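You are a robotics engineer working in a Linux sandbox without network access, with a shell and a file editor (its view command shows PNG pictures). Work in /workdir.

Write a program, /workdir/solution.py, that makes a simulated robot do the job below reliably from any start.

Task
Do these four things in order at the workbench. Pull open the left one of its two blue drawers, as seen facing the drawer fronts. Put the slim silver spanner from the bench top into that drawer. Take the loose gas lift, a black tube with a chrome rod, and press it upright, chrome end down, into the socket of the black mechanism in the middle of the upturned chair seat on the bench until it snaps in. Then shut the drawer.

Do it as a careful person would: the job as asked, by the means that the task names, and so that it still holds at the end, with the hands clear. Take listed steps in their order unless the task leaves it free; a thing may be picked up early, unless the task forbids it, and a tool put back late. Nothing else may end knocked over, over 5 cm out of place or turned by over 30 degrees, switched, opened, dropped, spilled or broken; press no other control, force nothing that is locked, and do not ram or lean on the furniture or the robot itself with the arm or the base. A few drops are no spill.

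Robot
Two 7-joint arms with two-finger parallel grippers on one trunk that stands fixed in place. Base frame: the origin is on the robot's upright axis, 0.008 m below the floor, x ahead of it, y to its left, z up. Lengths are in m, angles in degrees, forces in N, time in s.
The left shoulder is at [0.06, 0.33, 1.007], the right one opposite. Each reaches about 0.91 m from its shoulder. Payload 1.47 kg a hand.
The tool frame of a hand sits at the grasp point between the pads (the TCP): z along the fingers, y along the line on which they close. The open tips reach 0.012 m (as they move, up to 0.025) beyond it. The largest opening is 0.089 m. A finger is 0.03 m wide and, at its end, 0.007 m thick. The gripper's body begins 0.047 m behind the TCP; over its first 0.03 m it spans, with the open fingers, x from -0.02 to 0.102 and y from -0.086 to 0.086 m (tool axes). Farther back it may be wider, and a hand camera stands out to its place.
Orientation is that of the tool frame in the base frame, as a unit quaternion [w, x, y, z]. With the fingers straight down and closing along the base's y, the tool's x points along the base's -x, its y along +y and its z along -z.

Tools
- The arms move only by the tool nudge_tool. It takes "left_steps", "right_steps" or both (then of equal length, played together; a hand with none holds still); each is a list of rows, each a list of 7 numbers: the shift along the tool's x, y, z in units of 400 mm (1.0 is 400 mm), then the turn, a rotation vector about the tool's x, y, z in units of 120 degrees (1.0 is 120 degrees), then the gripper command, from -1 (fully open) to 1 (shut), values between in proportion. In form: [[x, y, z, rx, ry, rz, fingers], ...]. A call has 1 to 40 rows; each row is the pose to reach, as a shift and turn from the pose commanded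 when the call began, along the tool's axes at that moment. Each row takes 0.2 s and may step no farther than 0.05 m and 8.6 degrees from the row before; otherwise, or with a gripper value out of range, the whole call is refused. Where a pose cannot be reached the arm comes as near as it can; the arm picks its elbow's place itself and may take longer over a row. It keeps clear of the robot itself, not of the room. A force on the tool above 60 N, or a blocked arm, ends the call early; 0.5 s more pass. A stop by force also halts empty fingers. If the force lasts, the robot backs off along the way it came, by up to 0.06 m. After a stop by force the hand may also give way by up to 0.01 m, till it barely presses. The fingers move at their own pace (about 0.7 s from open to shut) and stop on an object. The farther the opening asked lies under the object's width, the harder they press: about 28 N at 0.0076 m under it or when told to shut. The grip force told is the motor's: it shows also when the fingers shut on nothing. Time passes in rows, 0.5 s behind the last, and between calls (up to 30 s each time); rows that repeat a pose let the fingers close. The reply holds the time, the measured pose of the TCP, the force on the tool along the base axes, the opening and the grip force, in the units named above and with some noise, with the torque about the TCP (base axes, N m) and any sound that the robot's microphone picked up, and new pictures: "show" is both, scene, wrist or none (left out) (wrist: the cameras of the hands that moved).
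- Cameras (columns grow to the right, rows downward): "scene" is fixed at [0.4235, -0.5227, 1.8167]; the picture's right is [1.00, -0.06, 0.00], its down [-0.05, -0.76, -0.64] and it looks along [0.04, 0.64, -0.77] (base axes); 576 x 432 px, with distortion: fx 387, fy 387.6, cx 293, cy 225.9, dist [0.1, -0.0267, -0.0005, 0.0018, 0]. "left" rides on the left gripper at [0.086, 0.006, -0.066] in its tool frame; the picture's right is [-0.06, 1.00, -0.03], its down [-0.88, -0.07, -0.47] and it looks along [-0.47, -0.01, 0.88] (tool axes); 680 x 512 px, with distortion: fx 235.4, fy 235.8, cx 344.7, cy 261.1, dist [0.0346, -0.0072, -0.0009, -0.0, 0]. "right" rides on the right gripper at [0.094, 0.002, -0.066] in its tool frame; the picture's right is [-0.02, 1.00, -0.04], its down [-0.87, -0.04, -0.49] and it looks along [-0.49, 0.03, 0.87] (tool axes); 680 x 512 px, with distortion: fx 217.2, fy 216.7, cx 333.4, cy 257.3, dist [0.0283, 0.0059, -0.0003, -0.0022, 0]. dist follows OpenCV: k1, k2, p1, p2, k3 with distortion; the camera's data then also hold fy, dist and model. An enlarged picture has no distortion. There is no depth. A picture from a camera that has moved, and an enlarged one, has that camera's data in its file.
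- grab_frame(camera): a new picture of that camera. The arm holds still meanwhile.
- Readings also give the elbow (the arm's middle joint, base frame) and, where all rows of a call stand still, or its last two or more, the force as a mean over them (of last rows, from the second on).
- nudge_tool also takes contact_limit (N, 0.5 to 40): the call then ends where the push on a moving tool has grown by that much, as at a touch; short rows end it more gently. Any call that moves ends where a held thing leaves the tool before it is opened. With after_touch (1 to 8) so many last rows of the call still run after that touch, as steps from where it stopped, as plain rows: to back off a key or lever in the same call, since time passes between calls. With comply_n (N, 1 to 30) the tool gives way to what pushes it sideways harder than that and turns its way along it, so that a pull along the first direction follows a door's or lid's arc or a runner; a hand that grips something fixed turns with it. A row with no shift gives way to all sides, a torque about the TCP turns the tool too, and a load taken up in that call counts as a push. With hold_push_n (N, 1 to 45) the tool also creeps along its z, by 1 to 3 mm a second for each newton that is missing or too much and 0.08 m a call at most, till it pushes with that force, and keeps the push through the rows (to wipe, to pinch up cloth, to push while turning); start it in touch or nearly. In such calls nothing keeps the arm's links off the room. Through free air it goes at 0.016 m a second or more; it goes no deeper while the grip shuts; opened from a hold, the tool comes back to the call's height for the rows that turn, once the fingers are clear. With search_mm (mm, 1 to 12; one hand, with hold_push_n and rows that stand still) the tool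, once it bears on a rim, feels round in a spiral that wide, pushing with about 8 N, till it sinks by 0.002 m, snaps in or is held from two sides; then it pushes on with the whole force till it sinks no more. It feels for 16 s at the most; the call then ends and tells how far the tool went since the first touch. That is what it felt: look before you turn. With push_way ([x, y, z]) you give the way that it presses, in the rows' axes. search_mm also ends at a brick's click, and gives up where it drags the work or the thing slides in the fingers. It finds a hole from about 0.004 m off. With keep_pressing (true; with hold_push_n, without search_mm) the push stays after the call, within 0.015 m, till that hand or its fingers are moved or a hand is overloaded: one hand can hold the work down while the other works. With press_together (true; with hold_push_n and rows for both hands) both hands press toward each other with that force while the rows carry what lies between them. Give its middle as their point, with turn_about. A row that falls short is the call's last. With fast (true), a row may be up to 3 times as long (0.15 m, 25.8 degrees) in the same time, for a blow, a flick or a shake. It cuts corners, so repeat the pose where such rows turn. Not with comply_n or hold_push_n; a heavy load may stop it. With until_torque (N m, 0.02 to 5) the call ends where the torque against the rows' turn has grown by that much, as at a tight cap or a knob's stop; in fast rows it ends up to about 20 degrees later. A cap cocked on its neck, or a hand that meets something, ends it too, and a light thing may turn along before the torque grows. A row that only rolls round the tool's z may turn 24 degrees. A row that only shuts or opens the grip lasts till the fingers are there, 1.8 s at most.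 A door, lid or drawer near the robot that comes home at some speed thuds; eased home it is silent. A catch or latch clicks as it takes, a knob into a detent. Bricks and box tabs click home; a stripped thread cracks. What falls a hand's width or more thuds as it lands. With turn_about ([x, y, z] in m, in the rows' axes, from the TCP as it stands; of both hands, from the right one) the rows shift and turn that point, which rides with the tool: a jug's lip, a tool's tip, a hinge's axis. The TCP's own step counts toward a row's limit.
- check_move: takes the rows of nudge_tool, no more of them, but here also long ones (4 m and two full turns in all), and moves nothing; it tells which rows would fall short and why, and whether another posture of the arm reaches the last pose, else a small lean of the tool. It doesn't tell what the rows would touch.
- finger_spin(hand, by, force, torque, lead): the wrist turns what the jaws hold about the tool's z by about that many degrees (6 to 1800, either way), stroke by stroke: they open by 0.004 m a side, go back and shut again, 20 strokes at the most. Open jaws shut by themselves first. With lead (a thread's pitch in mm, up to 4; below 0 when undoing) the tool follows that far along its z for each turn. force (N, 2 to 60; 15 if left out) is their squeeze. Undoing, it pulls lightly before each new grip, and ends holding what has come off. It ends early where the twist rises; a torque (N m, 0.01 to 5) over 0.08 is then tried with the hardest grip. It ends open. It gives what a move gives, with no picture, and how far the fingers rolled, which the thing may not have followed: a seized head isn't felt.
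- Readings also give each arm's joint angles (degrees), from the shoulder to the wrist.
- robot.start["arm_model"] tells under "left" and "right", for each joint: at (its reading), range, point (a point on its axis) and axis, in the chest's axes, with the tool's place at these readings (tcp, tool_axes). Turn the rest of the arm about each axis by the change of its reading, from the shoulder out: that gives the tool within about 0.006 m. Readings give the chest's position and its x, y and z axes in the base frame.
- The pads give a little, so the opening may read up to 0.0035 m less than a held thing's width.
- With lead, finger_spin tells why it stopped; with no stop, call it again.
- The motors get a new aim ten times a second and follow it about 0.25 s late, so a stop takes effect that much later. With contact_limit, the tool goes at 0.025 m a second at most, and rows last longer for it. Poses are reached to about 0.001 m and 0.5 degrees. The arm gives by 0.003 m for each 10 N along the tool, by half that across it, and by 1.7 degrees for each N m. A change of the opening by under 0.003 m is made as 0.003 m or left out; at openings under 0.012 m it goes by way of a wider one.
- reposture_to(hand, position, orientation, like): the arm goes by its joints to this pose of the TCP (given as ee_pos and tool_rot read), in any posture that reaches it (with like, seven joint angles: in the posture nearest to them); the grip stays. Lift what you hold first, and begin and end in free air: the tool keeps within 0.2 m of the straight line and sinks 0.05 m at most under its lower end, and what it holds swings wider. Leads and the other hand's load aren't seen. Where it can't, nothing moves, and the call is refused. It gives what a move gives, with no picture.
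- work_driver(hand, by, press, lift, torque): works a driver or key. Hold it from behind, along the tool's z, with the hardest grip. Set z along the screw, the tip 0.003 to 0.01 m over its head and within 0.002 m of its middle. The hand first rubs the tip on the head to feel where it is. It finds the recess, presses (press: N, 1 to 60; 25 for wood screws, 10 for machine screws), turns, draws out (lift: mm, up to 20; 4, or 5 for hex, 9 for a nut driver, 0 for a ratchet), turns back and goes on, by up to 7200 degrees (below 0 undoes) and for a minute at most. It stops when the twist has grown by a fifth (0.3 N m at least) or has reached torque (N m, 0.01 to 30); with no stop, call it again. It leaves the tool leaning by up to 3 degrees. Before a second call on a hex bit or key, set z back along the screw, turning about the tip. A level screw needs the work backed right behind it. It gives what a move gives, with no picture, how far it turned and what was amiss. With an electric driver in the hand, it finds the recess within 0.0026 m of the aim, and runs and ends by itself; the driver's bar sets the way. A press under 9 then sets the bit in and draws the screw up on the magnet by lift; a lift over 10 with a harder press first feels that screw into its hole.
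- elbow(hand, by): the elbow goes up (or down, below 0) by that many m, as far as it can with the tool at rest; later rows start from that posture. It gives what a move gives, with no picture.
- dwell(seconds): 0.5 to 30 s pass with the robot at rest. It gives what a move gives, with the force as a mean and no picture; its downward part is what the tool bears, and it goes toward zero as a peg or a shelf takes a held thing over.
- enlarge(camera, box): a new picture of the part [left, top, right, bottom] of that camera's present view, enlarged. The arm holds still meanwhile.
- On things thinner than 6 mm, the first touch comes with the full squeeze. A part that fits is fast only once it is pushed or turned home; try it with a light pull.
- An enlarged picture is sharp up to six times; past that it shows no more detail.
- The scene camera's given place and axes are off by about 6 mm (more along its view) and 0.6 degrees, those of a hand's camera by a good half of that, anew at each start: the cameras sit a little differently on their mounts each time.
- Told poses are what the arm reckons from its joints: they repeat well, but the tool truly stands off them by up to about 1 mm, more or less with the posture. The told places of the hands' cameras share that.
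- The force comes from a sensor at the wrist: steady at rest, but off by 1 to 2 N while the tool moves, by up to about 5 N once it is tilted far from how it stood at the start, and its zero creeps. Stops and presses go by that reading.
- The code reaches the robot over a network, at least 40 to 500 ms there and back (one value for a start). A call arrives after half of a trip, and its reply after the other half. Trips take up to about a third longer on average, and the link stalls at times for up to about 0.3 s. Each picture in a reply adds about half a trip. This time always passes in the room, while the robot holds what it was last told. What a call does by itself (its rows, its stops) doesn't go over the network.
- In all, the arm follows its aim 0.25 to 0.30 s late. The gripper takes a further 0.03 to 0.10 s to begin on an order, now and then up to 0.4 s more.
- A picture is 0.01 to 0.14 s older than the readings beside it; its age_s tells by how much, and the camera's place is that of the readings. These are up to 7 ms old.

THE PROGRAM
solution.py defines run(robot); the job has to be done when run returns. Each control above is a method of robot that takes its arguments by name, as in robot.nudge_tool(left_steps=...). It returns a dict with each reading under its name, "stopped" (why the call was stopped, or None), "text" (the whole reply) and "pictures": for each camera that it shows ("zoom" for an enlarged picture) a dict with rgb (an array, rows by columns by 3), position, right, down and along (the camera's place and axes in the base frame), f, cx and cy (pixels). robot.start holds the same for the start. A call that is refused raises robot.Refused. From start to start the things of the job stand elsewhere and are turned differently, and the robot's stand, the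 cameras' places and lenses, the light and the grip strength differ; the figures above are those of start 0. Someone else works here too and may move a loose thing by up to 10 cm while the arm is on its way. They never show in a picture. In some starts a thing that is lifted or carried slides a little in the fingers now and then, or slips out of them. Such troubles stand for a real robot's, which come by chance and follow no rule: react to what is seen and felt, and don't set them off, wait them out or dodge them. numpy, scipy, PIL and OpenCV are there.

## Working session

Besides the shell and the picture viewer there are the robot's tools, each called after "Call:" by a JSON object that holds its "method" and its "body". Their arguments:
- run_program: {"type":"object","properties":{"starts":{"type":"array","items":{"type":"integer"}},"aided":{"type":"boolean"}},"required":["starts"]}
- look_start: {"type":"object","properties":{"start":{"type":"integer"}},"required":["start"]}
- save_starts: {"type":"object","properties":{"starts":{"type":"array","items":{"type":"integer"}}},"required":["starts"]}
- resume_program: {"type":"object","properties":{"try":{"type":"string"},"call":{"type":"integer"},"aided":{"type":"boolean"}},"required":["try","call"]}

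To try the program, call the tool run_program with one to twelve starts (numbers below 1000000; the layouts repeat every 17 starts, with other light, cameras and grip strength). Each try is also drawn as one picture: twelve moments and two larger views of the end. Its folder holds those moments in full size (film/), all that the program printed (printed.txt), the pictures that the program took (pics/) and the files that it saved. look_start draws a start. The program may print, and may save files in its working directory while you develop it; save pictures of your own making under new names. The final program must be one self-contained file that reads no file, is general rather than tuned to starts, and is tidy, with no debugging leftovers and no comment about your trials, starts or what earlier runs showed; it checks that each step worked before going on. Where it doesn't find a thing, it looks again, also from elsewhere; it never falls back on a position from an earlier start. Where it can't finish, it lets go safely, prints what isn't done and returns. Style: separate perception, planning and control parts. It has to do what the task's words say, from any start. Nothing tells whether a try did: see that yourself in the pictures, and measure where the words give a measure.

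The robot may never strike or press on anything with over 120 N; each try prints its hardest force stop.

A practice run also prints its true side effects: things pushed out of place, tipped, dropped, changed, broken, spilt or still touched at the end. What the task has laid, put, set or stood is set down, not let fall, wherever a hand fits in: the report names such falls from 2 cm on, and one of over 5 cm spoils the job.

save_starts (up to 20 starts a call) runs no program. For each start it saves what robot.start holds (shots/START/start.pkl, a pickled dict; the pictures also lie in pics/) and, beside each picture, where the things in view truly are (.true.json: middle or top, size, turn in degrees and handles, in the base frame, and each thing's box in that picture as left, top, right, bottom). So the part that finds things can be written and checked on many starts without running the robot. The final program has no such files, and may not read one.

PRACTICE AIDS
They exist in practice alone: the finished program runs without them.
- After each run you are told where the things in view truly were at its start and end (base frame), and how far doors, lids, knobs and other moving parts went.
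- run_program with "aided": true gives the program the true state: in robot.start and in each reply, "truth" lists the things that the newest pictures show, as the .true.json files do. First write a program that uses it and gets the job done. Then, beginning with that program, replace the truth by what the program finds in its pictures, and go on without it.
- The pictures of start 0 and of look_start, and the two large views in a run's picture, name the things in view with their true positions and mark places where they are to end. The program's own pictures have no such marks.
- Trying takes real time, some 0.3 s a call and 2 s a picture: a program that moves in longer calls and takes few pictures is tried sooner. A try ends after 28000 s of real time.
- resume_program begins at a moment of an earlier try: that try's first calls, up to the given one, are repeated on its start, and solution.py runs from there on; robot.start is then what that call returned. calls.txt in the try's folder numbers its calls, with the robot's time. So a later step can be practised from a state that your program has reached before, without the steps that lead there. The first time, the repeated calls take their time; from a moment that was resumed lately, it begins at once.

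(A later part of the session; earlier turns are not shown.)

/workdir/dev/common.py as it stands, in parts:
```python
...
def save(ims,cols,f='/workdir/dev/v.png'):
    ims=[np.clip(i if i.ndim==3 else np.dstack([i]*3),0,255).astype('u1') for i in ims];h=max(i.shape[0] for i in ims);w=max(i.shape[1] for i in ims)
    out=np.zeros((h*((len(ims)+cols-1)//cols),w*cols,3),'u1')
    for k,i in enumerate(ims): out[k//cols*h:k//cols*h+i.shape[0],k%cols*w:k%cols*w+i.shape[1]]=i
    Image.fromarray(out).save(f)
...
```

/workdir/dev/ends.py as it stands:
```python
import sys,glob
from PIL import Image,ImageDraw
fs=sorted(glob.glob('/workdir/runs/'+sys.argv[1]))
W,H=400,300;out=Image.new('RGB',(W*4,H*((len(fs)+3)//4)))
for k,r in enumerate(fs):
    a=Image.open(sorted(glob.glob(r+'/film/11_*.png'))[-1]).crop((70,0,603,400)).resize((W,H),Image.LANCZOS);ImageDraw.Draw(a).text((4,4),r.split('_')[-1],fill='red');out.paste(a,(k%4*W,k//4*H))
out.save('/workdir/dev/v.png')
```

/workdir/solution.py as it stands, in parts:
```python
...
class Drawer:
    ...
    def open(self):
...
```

Call:
{"method": "run_program", "body": {"starts": [124,125,126,127,128,129,130,131,132,133,134,135]}}

```text
start 124: the program ran to its end; ended at 235 s after 98 calls; force stops 0; side effects: none; picture: runs/028_start124/film.png
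truly, at the start (base frame, m): tool drawer middle [0.725, 0.285, 0.619], slid to 0.0 (shut 0.0, open 0.36); spanner middle [0.707, 0.156, 0.748], turned 52.0 degrees; tilt mechanism middle [0.759, 0.758, 0.978], turned -39.0 degrees
truly, at the end (base frame, m): tool drawer middle [0.725, 0.285, 0.619], slid to 0.0 (shut 0.0, open 0.36); spanner middle [0.602, 0.313, 0.594], turned -28.0 degrees; tilt mechanism middle [0.759, 0.758, 0.978], turned -39.0 degrees; left-hand loop armrest middle [0.543, 0.62, 0.87], turned -39.0 degrees
truly, parts that move: tool drawer slides from 0 (shut) to 360 (open) mm: 0 at the start, 0 to 216.8 on the way, 0 at the end; gas lift tube of the bench seat slides from -100 (shut) to 0 (open) mm: -0 at the start, -0 to -0 on the way, -0 at the end; third swivel hood of the base turns from 0 (shut) to 360 (open) degrees: 0 at the start, 0 to 0 on the way, 0 at the end; tension knob of the bench seat turns from 0 (shut) to 1440 (open) degrees: 360 at the start, 360 to 360 on the way, 360 at the end; turntable turns from 0 (shut) to 360 (open) degrees: -0 at the start, -0.2 to -0 on the way, -0.2 at the end; height lever of the bench seat turns from 0 (shut) to 7 (open) degrees: -0 at the start, -0 to -0 on the way, -0 at the end
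All four steps are done.

start 125: the program ran to its end; ended at 258 s after 97 calls; force stops 0; side effects: none; picture: runs/028_start125/film.png
truly, at the start (base frame, m): tool drawer middle [0.718, 0.194, 0.62], slid to 0.0 (shut 0.0, open 0.36); spanner middle [0.68, 0.075, 0.749], turned 25.0 degrees; tilt mechanism middle [0.855, 0.648, 0.98], turned -51.0 degrees
truly, at the end (base frame, m): tool drawer middle [0.718, 0.194, 0.62], slid to 0.0 (shut 0.0, open 0.36); spanner middle [0.752, 0.094, 0.595], turned 119.0 degrees; tilt mechanism middle [0.855, 0.648, 0.98], turned -51.0 degrees; left-hand loop armrest middle [0.614, 0.559, 0.871], turned -51.0 degrees
truly, parts that move: tool drawer slides from 0 (shut) to 360 (open) mm: 0 at the start, 0 to 244.3 on the way, 0 at the end; gas lift tube of the bench seat slides from -100 (shut) to 0 (open) mm: -0 at the start, -0 to -0 on the way, -0 at the end; third swivel hood of the base turns from 0 (shut) to 360 (open) degrees: -0 at the start, -0 to -0 on the way, -0 at the end; tension knob of the bench seat turns from 0 (shut) to 1440 (open) degrees: 360 at the start, 360 to 360 on the way, 360 at the end; turntable turns from 0 (shut) to 360 (open) degrees: -0 at the start, -0 to -0 on the way, -0 at the end; height lever of the bench seat turns from 0 (shut) to 7 (open) degrees: -0 at the start, -0 to -0 on the way, -0 at the end
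All four steps are done.

start 126: the program ran to its end; ended at 329 s after 142 calls; force stops 0; side effects: none; picture: runs/028_start126/film.png
truly, at the start (base frame, m): tool drawer middle [0.704, 0.154, 0.616], slid to 0.0 (shut 0.0, open 0.36); spanner middle [0.665, 0.05, 0.745], turned 29.0 degrees; tilt mechanism middle [0.83, 0.612, 0.976], turned -50.0 degrees
truly, at the end (base frame, m): tool drawer middle [0.704, 0.154, 0.616], slid to 0.0 (shut 0.0, open 0.36); spanner middle [0.609, 0.214, 0.591], turned -59.0 degrees; tilt mechanism middle [0.829, 0.612, 0.976], turned -50.0 degrees; left-hand loop armrest middle [0.59, 0.518, 0.867], turned -50.0 degrees
truly, parts that move: tool drawer slides from 0 (shut) to 360 (open) mm: 0 at the start, 0 to 242.2 on the way, 0 at the end; gas lift tube of the bench seat slides from -100 (shut) to 0 (open) mm: -0 at the start, -0 to -0 on the way, -0 at the end; third swivel hood of the base turns from 0 (shut) to 360 (open) degrees: -0 at the start, -0 to -0 on the way, -0 at the end; tension knob of the bench seat turns from 0 (shut) to 1440 (open) degrees: 360 at the start, 360 to 360 on the way, 360 at the end; turntable turns from 0 (shut) to 360 (open) degrees: -0 at the start, -0.3 to -0 on the way, -0.3 at the end; height lever of the bench seat turns from 0 (shut) to 7 (open) degrees: -0 at the start, -0 to -0 on the way, -0 at the end
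Trouble in putting the spanner into it: it is not in the fingers.
Trouble in pressing the gas lift into the seat: it is not in the fingers.
Trouble in pressing the gas lift into the seat: it is not in the fingers.
All four steps are done.

start 127: the program ran to its end; ended at 226 s after 97 calls; force stops 0; side effects: none; picture: runs/028_start127/film.png
truly, at the start (base frame, m): tool drawer middle [0.714, 0.273, 0.619], slid to 0.0 (shut 0.0, open 0.36); spanner middle [0.686, 0.157, 0.748], turned 58.0 degrees; tilt mechanism middle [0.753, 0.746, 0.979], turned -39.0 degrees
truly, at the end (base frame, m): tool drawer middle [0.714, 0.273, 0.619], slid to 0.0 (shut 0.0, open 0.36); spanner middle [0.76, 0.134, 0.594], turned 141.0 degrees; tilt mechanism middle [0.753, 0.746, 0.979], turned -39.0 degrees; left-hand loop armrest middle [0.537, 0.609, 0.87], turned -39.0 degrees
truly, parts that move: tool drawer slides from 0 (shut) to 360 (open) mm: 0 at the start, 0 to 242.1 on the way, 0 at the end; gas lift tube of the bench seat slides from -100 (shut) to 0 (open) mm: -0 at the start, -0 to -0 on the way, -0 at the end; third swivel hood of the base turns from 0 (shut) to 360 (open) degrees: -0 at the start, -0 to -0 on the way, -0 at the end; third twin wheel of the base turns from 0 (shut) to 360 (open) degrees: -0 at the start, -0 to -0 on the way, -0 at the end; tension knob of the bench seat turns from 0 (shut) to 1440 (open) degrees: 360 at the start, 360 to 360 on the way, 360 at the end; turntable turns from 0 (shut) to 360 (open) degrees: -0 at the start, -0 to -0 on the way, 0 at the end; height lever of the bench seat turns from 0 (shut) to 7 (open) degrees: -0 at the start, -0 to -0 on the way, -0 at the end
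All four steps are done.

start 128: the program ran to its end; ended at 225 s after 98 calls; force stops 0; side effects: none; picture: runs/028_start128/film.png
truly, at the start (base frame, m): tool drawer middle [0.704, 0.33, 0.628], slid to 0.0 (shut 0.0, open 0.36); spanner middle [0.68, 0.217, 0.757], turned 38.0 degrees; tilt mechanism middle [0.749, 0.802, 0.988], turned -40.0 degrees
truly, at the end (base frame, m): tool drawer middle [0.704, 0.33, 0.628], slid to 0.0 (shut 0.0, open 0.36); spanner middle [0.727, 0.229, 0.603], turned 131.0 degrees; tilt mechanism middle [0.749, 0.803, 0.988], turned -40.0 degrees; left-hand loop armrest middle [0.53, 0.669, 0.879], turned -40.0 degrees
truly, parts that move: tool drawer slides from 0 (shut) to 360 (open) mm: 0 at the start, 0 to 220.7 on the way, 0 at the end; gas lift tube of the bench seat slides from -100 (shut) to 0 (open) mm: -0 at the start, -0 to -0 on the way, -0 at the end; third swivel hood of the base turns from 0 (shut) to 360 (open) degrees: -0 at the start, -0 to -0 on the way, -0 at the end; third twin wheel of the base turns from 0 (shut) to 360 (open) degrees: 0 at the start, 0 to 0 on the way, 0 at the end; tension knob of the bench seat turns from 0 (shut) to 1440 (open) degrees: 360 at the start, 360 to 360 on the way, 360 at the end; turntable turns from 0 (shut) to 360 (open) degrees: -0 at the start, -0.1 to -0 on the way, -0 at the end; height lever of the bench seat turns from 0 (shut) to 7 (open) degrees: -0 at the start, -0 to -0 on the way, -0 at the end
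All four steps are done.

start 129: the program ran to its end; ended at 251 s after 97 calls; force stops 0; side effects: none; picture: runs/028_start129/film.png
truly, at the start (base frame, m): tool drawer middle [0.653, 0.327, 0.635], slid to 0.0 (shut 0.0, open 0.36); spanner middle [0.627, 0.21, 0.764], turned 64.0 degrees; tilt mechanism middle [0.684, 0.801, 0.995], turned -38.0 degrees
truly, at the end (base frame, m): tool drawer middle [0.653, 0.327, 0.635], slid to -0.0 (shut 0.0, open 0.36); spanner middle [0.694, 0.213, 0.61], turned 142.0 degrees; tilt mechanism middle [0.684, 0.801, 0.995], turned -38.0 degrees; left-hand loop armrest middle [0.469, 0.66, 0.886], turned -38.0 degrees
truly, parts that move: tool drawer slides from 0 (shut) to 360 (open) mm: 0 at the start, 0 to 225.1 on the way, -0 at the end; gas lift tube of the bench seat slides from -100 (shut) to 0 (open) mm: -0 at the start, -0 to -0 on the way, -0 at the end; third swivel hood of the base turns from 0 (shut) to 360 (open) degrees: -0 at the start, -0 to -0 on the way, -0 at the end; tension knob of the bench seat turns from 0 (shut) to 1440 (open) degrees: 360 at the start, 360 to 360 on the way, 360 at the end; turntable turns from 0 (shut) to 360 (open) degrees: -0 at the start, -0 to -0 on the way, 0 at the end; height lever of the bench seat turns from 0 (shut) to 7 (open) degrees: -0 at the start, -0 to -0 on the way, -0 at the end; driver bit turns from 0 (shut) to 360 (open) degrees: -0 at the start, -0 to -0 on the way, -0 at the end; direction switch slides from 0 (shut) to 14 (open) mm: 0 at the start, 0 to 0 on the way, 0 at the end
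All four steps are done.

start 130: the program ran to its end; ended at 270 s after 123 calls; force stops 0; side effects: none; picture: runs/028_start130/film.png
truly, at the start (base frame, m): tool drawer middle [0.648, 0.284, 0.625], slid to 0.0 (shut 0.0, open 0.36); spanner middle [0.607, 0.181, 0.755], turned 47.0 degrees; tilt mechanism middle [0.769, 0.743, 0.985], turned -49.0 degrees
truly, at the end (base frame, m): tool drawer middle [0.648, 0.284, 0.625], slid to 0.0 (shut 0.0, open 0.36); spanner middle [0.605, 0.256, 0.601], turned 131.0 degrees; tilt mechanism middle [0.769, 0.743, 0.985], turned -49.0 degrees; left-hand loop armrest middle [0.532, 0.644, 0.876], turned -49.0 degrees
truly, parts that move: tool drawer slides from 0 (shut) to 360 (open) mm: 0 at the start, 0 to 222.3 on the way, 0 at the end; gas lift tube of the bench seat slides from -100 (shut) to 0 (open) mm: -0 at the start, -0 to -0 on the way, -0 at the end; third swivel hood of the base turns from 0 (shut) to 360 (open) degrees: 0 at the start, 0 to 0 on the way, 0 at the end; third twin wheel of the base turns from 0 (shut) to 360 (open) degrees: -0 at the start, -0 to -0 on the way, -0 at the end; tension knob of the bench seat turns from 0 (shut) to 1440 (open) degrees: 360 at the start, 360 to 360 on the way, 360 at the end; turntable turns from 0 (shut) to 360 (open) degrees: -0 at the start, -0 to 0.1 on the way, 0.1 at the end; height lever of the bench seat turns from 0 (shut) to 7 (open) degrees: -0 at the start, -0 to -0 on the way, -0 at the end; driver bit turns from 0 (shut) to 360 (open) degrees: -0 at the start, -0 to -0 on the way, -0 at the end
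Trouble in putting the spanner into it: it is not in the fingers.
All four steps are done.

start 131: the program ran to its end; ended at 289 s after 112 calls; force stops 0; side effects: none; picture: runs/028_start131/film.png
truly, at the start (base frame, m): tool drawer middle [0.755, 0.095, 0.624], slid to 0.0 (shut 0.0, open 0.36); spanner middle [0.717, -0.019, 0.753], turned 46.0 degrees; tilt mechanism middle [0.889, 0.55, 0.984], turned -51.0 degrees
truly, at the end (base frame, m): tool drawer middle [0.755, 0.095, 0.624], slid to 0.0 (shut 0.0, open 0.36); spanner middle [0.774, -0.009, 0.599], turned 139.0 degrees; tilt mechanism middle [0.887, 0.55, 0.984], turned -51.0 degrees; left-hand loop armrest middle [0.647, 0.46, 0.875], turned -51.0 degrees
truly, parts that move: tool drawer slides from 0 (shut) to 360 (open) mm: 0 at the start, 0 to 236.1 on the way, 0 at the end; gas lift tube of the bench seat slides from -100 (shut) to 0 (open) mm: -0 at the start, -0 to -0 on the way, -0 at the end; tension knob of the bench seat turns from 0 (shut) to 1440 (open) degrees: 360 at the start, 360 to 360 on the way, 360 at the end; height lever of the bench seat turns from 0 (shut) to 7 (open) degrees: -0 at the start, -0 to -0 on the way, -0 at the end; driver bit turns from 0 (shut) to 360 (open) degrees: -0 at the start, -0 to -0 on the way, -0 at the end
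Trouble in pressing the gas lift into the seat: it is not in the fingers.
All four steps are done.

start 132: the program ran to its end; ended at 220 s after 97 calls; force stops 0; side effects: none; picture: runs/028_start132/film.png
truly, at the start (base frame, m): tool drawer middle [0.708, 0.258, 0.627], slid to 0.0 (shut 0.0, open 0.36); spanner middle [0.692, 0.14, 0.756], turned 58.0 degrees; tilt mechanism middle [0.783, 0.727, 0.987], turned -44.0 degrees
truly, at the end (base frame, m): tool drawer middle [0.708, 0.258, 0.627], slid to 0.0 (shut 0.0, open 0.36); spanner middle [0.727, 0.165, 0.602], turned -53.0 degrees; tilt mechanism middle [0.783, 0.727, 0.987], turned -44.0 degrees; left-hand loop armrest middle [0.556, 0.607, 0.878], turned -44.0 degrees
truly, parts that move: tool drawer slides from 0 (shut) to 360 (open) mm: 0 at the start, 0 to 243 on the way, 0 at the end; gas lift tube of the bench seat slides from -100 (shut) to 0 (open) mm: -0 at the start, -0 to -0 on the way, -0 at the end; third swivel hood of the base turns from 0 (shut) to 360 (open) degrees: -0 at the start, -0 to -0 on the way, -0 at the end; tension knob of the bench seat turns from 0 (shut) to 1440 (open) degrees: 360 at the start, 360 to 360 on the way, 360 at the end; turntable turns from 0 (shut) to 360 (open) degrees: -0 at the start, -0.2 to -0 on the way, -0.2 at the end; height lever of the bench seat turns from 0 (shut) to 7 (open) degrees: -0 at the start, -0 to -0 on the way, -0 at the end; driver bit turns from 0 (shut) to 360 (open) degrees: -0 at the start, -0 to -0 on the way, -0 at the end; direction switch slides from 0 (shut) to 14 (open) mm: 0 at the start, 0 to 0 on the way, 0 at the end
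All four steps are done.

start 133: the program ran to its end; ended at 253 s after 99 calls; force stops 0; side effects: none; picture: runs/028_start133/film.png
truly, at the start (base frame, m): tool drawer middle [0.767, 0.161, 0.618], slid to 0.0 (shut 0.0, open 0.36); spanner middle [0.733, 0.051, 0.747], turned 58.0 degrees; tilt mechanism middle [0.85, 0.629, 0.978], turned -45.0 degrees
truly, at the end (base frame, m): tool drawer middle [0.767, 0.161, 0.618], slid to 0.0 (shut 0.0, open 0.36); spanner middle [0.698, 0.171, 0.593], turned -45.0 degrees; tilt mechanism middle [0.85, 0.629, 0.978], turned -45.0 degrees; left-hand loop armrest middle [0.621, 0.512, 0.869], turned -45.0 degrees
truly, parts that move: tool drawer slides from 0 (shut) to 360 (open) mm: 0 at the start, 0 to 243.3 on the way, 0 at the end; gas lift tube of the bench seat slides from -100 (shut) to 0 (open) mm: -0 at the start, -0 to -0 on the way, -0 at the end; tension knob of the bench seat turns from 0 (shut) to 1440 (open) degrees: 360 at the start, 360 to 360 on the way, 360 at the end; turntable turns from 0 (shut) to 360 (open) degrees: -0 at the start, -0 to -0 on the way, 0 at the end; height lever of the bench seat turns from 0 (shut) to 7 (open) degrees: -0 at the start, -0 to -0 on the way, -0 at the end; driver bit turns from 0 (shut) to 360 (open) degrees: -0 at the start, -0 to -0 on the way, -0 at the end
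All four steps are done.

start 134: the program ran to its end; ended at 270 s after 115 calls; force stops 0; side effects: none; picture: runs/028_start134/film.png
truly, at the start (base frame, m): tool drawer middle [0.694, 0.319, 0.622], slid to 0.0 (shut 0.0, open 0.36); spanner middle [0.67, 0.209, 0.751], turned 44.0 degrees; tilt mechanism middle [0.754, 0.789, 0.982], turned -42.0 degrees
truly, at the end (base frame, m): tool drawer middle [0.694, 0.319, 0.622], slid to 0.0 (shut 0.0, open 0.36); spanner middle [0.645, 0.272, 0.597], turned 129.0 degrees; tilt mechanism middle [0.754, 0.789, 0.982], turned -42.0 degrees; left-hand loop armrest middle [0.531, 0.662, 0.873], turned -42.0 degrees
truly, parts that move: tool drawer slides from 0 (shut) to 360 (open) mm: 0 at the start, 0 to 239.8 on the way, 0 at the end; gas lift tube of the bench seat slides from -100 (shut) to 0 (open) mm: -0 at the start, -0 to -0 on the way, -0 at the end; third swivel hood of the base turns from 0 (shut) to 360 (open) degrees: 0 at the start, 0 to 0 on the way, 0 at the end; tension knob of the bench seat turns from 0 (shut) to 1440 (open) degrees: 360 at the start, 360 to 360 on the way, 360 at the end; turntable turns from 0 (shut) to 360 (open) degrees: -0 at the start, -0.1 to -0 on the way, -0.1 at the end; height lever of the bench seat turns from 0 (shut) to 7 (open) degrees: -0 at the start, -0 to -0 on the way, -0 at the end; driver bit turns from 0 (shut) to 360 (open) degrees: -0 at the start, -0 to -0 on the way, -0 at the end; direction switch slides from 0 (shut) to 14 (open) mm: 0 at the start, 0 to 0 on the way, 0 at the end
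Trouble in putting the spanner into it: it is not in the fingers.
All four steps are done.

start 135: the program ran to its end; ended at 220 s after 97 calls; force stops 0; side effects: none; picture: runs/028_start135/film.png
truly, at the start (base frame, m): tool drawer middle [0.737, 0.229, 0.618], slid to 0.0 (shut 0.0, open 0.36); spanner middle [0.714, 0.104, 0.748], turned 48.0 degrees; tilt mechanism middle [0.805, 0.699, 0.978], turned -43.0 degrees
truly, at the end (base frame, m): tool drawer middle [0.737, 0.229, 0.618], slid to 0.0 (shut 0.0, open 0.36); spanner middle [0.735, 0.16, 0.594], turned -43.0 degrees; tilt mechanism middle [0.805, 0.699, 0.978], turned -43.0 degrees; left-hand loop armrest middle [0.58, 0.575, 0.869], turned -43.0 degrees
truly, parts that move: tool drawer slides from 0 (shut) to 360 (open) mm: 0 at the start, 0 to 237.7 on the way, 0 at the end; gas lift tube of the bench seat slides from -100 (shut) to 0 (open) mm: -0 at the start, -0 to -0 on the way, -0 at the end; third swivel hood of the base turns from 0 (shut) to 360 (open) degrees: -0 at the start, -0 to -0 on the way, -0 at the end; third twin wheel of the base turns from 0 (shut) to 360 (open) degrees: -0 at the start, -0 to -0 on the way, -0 at the end; tension knob of the bench seat turns from 0 (shut) to 1440 (open) degrees: 360 at the start, 360 to 360 on the way, 360 at the end; turntable turns from 0 (shut) to 360 (open) degrees: -0 at the start, -0.1 to -0 on the way, -0.1 at the end; height lever of the bench seat turns from 0 (shut) to 7 (open) degrees: -0 at the start, -0 to -0 on the way, -0 at the end; driver bit turns from 0 (shut) to 360 (open) degrees: -0 at the start, -0 to -0 on the way, -0 at the end
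All four steps are done.
```

```bash
cd /workdir && python dev/ends.py '028_*' && python - <<'E'
from PIL import Image
out=Image.new('RGB',(2000,938))
for k,s in enumerate((126,130,131,134)):
    out.paste(Image.open(f'/workdir/runs/028_start{s}/film.png').crop((0,0,1280,600)).resize((1000,469),Image.LANCZOS),(k%2*1000,k//2*469))
out.save('/workdir/dev/w.png')
E
for s in 126 130 131 134; do echo "$s: $(awk '{printf "%s", substr($4,1,1)}' runs/028_start$s/calls.txt)"; done; md5sum solution.py
```

```text
126: rrrngngnnnnnnnnrgrgrngndnnnncnnnrrgrgrngndnnnncnnnnnndnnrrgrgergengengenrgrngnnnngnnrrgrngnnnngnnnrrgrngnnnngnngngngnngnnnnnnrrgrnnnnnnnnnnnnr
130: rrrngngnnnnnnnnrgrgrngndnnnncnnnrrgrgrngndnnnncnnnnnndnnndnnndnnrrgrgergengengenrgrngnnnngnngngngnngnnnnnnrrgrnnnnnnnnnnnnr
131: rrrngngnnnnnnnnrgrgnrrngndnnnncnnnnnndnnrrgrgergengengenrgrngnnnnnnnrrgrngnnnngnngngngnngnnnnnnrrgrnnnnnnnnnnnnr
134: rrrngngnnnnnnnnrgrgrngndnnnncnnnrrgrgrngndnnnncnnnnnndnnrrgrgergengengenrgrngnnnngnngngngnngnnnnnnrrgrnnnnnnnnnnnnr
8e65d93e08c2db60d5299d9ed4e68a9e  solution.py
```

View /workdir/dev/v.png

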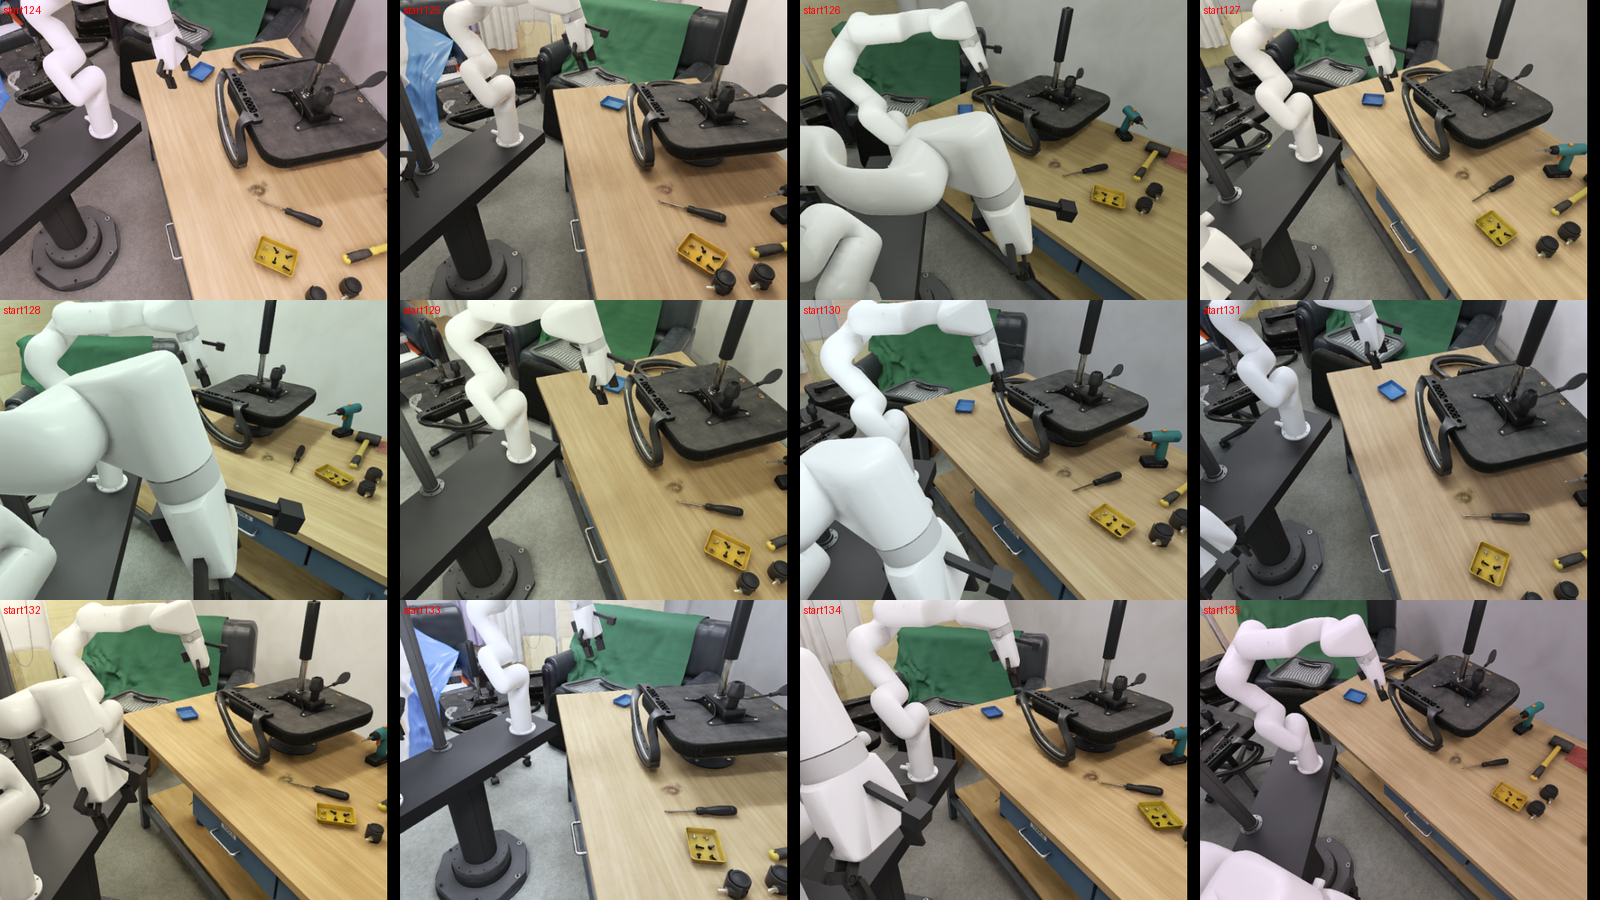

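View /workdir/dev/w.png

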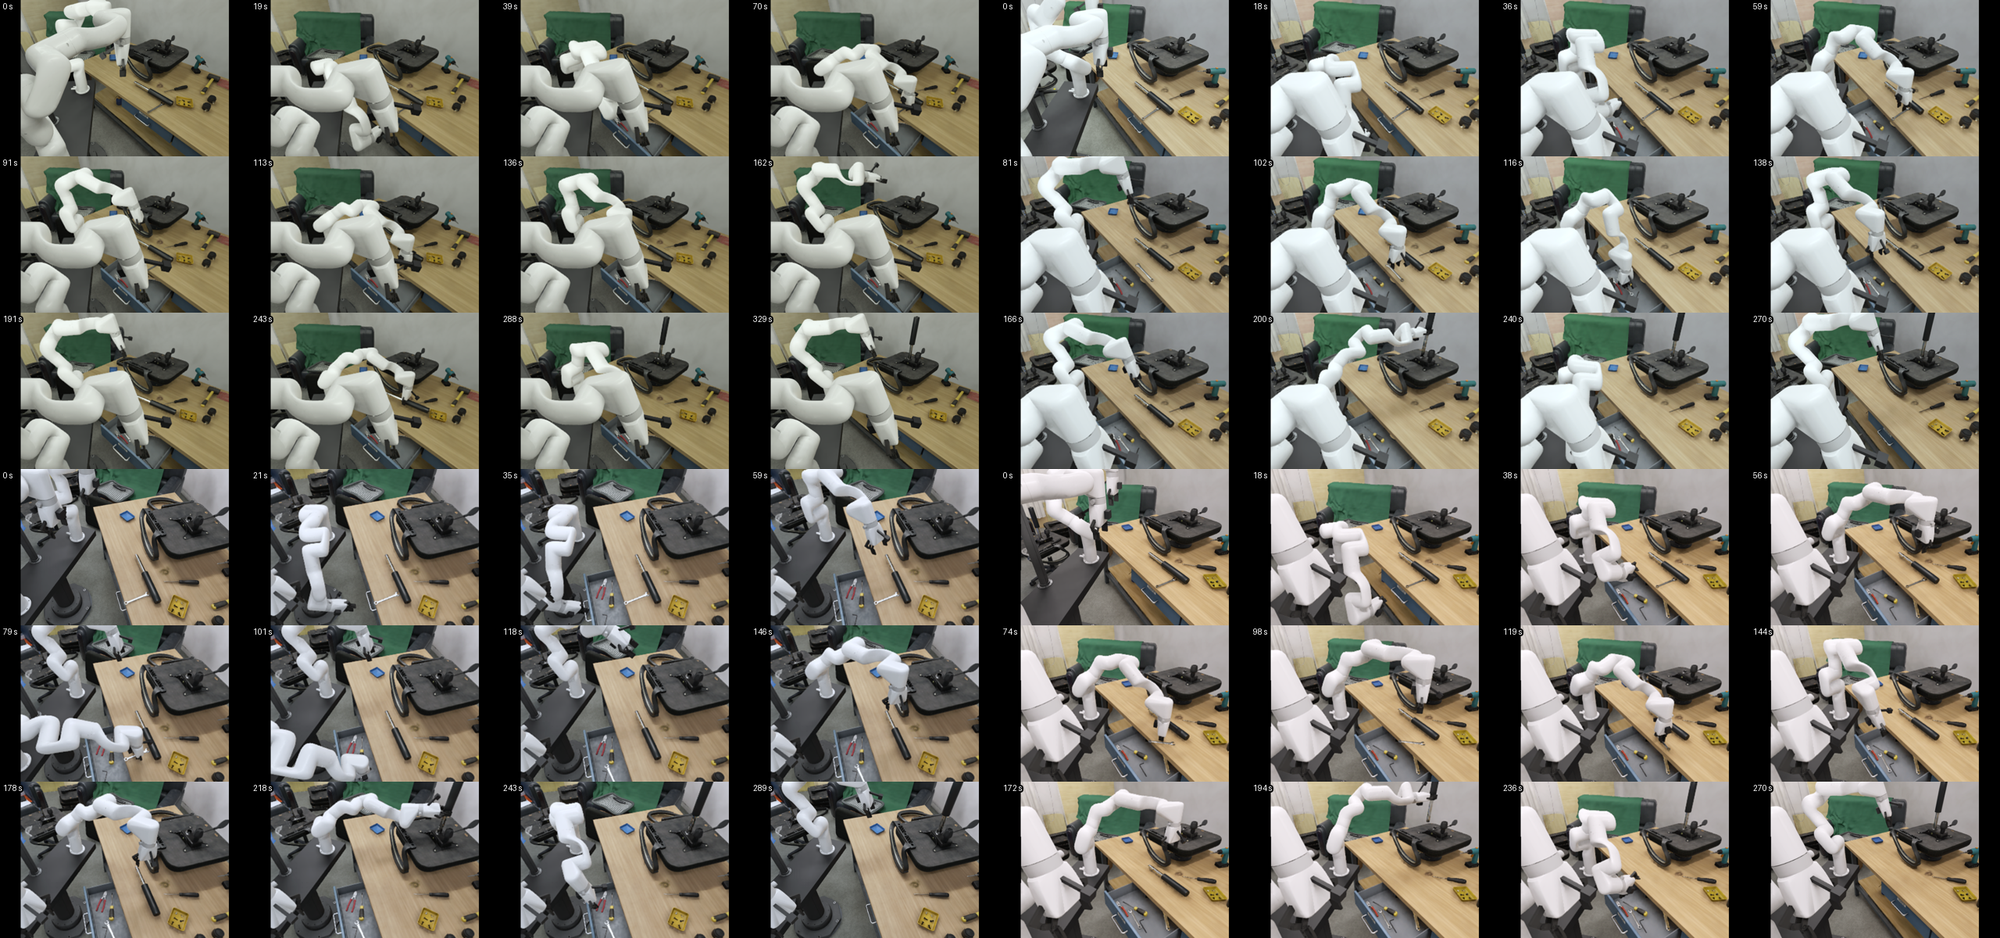

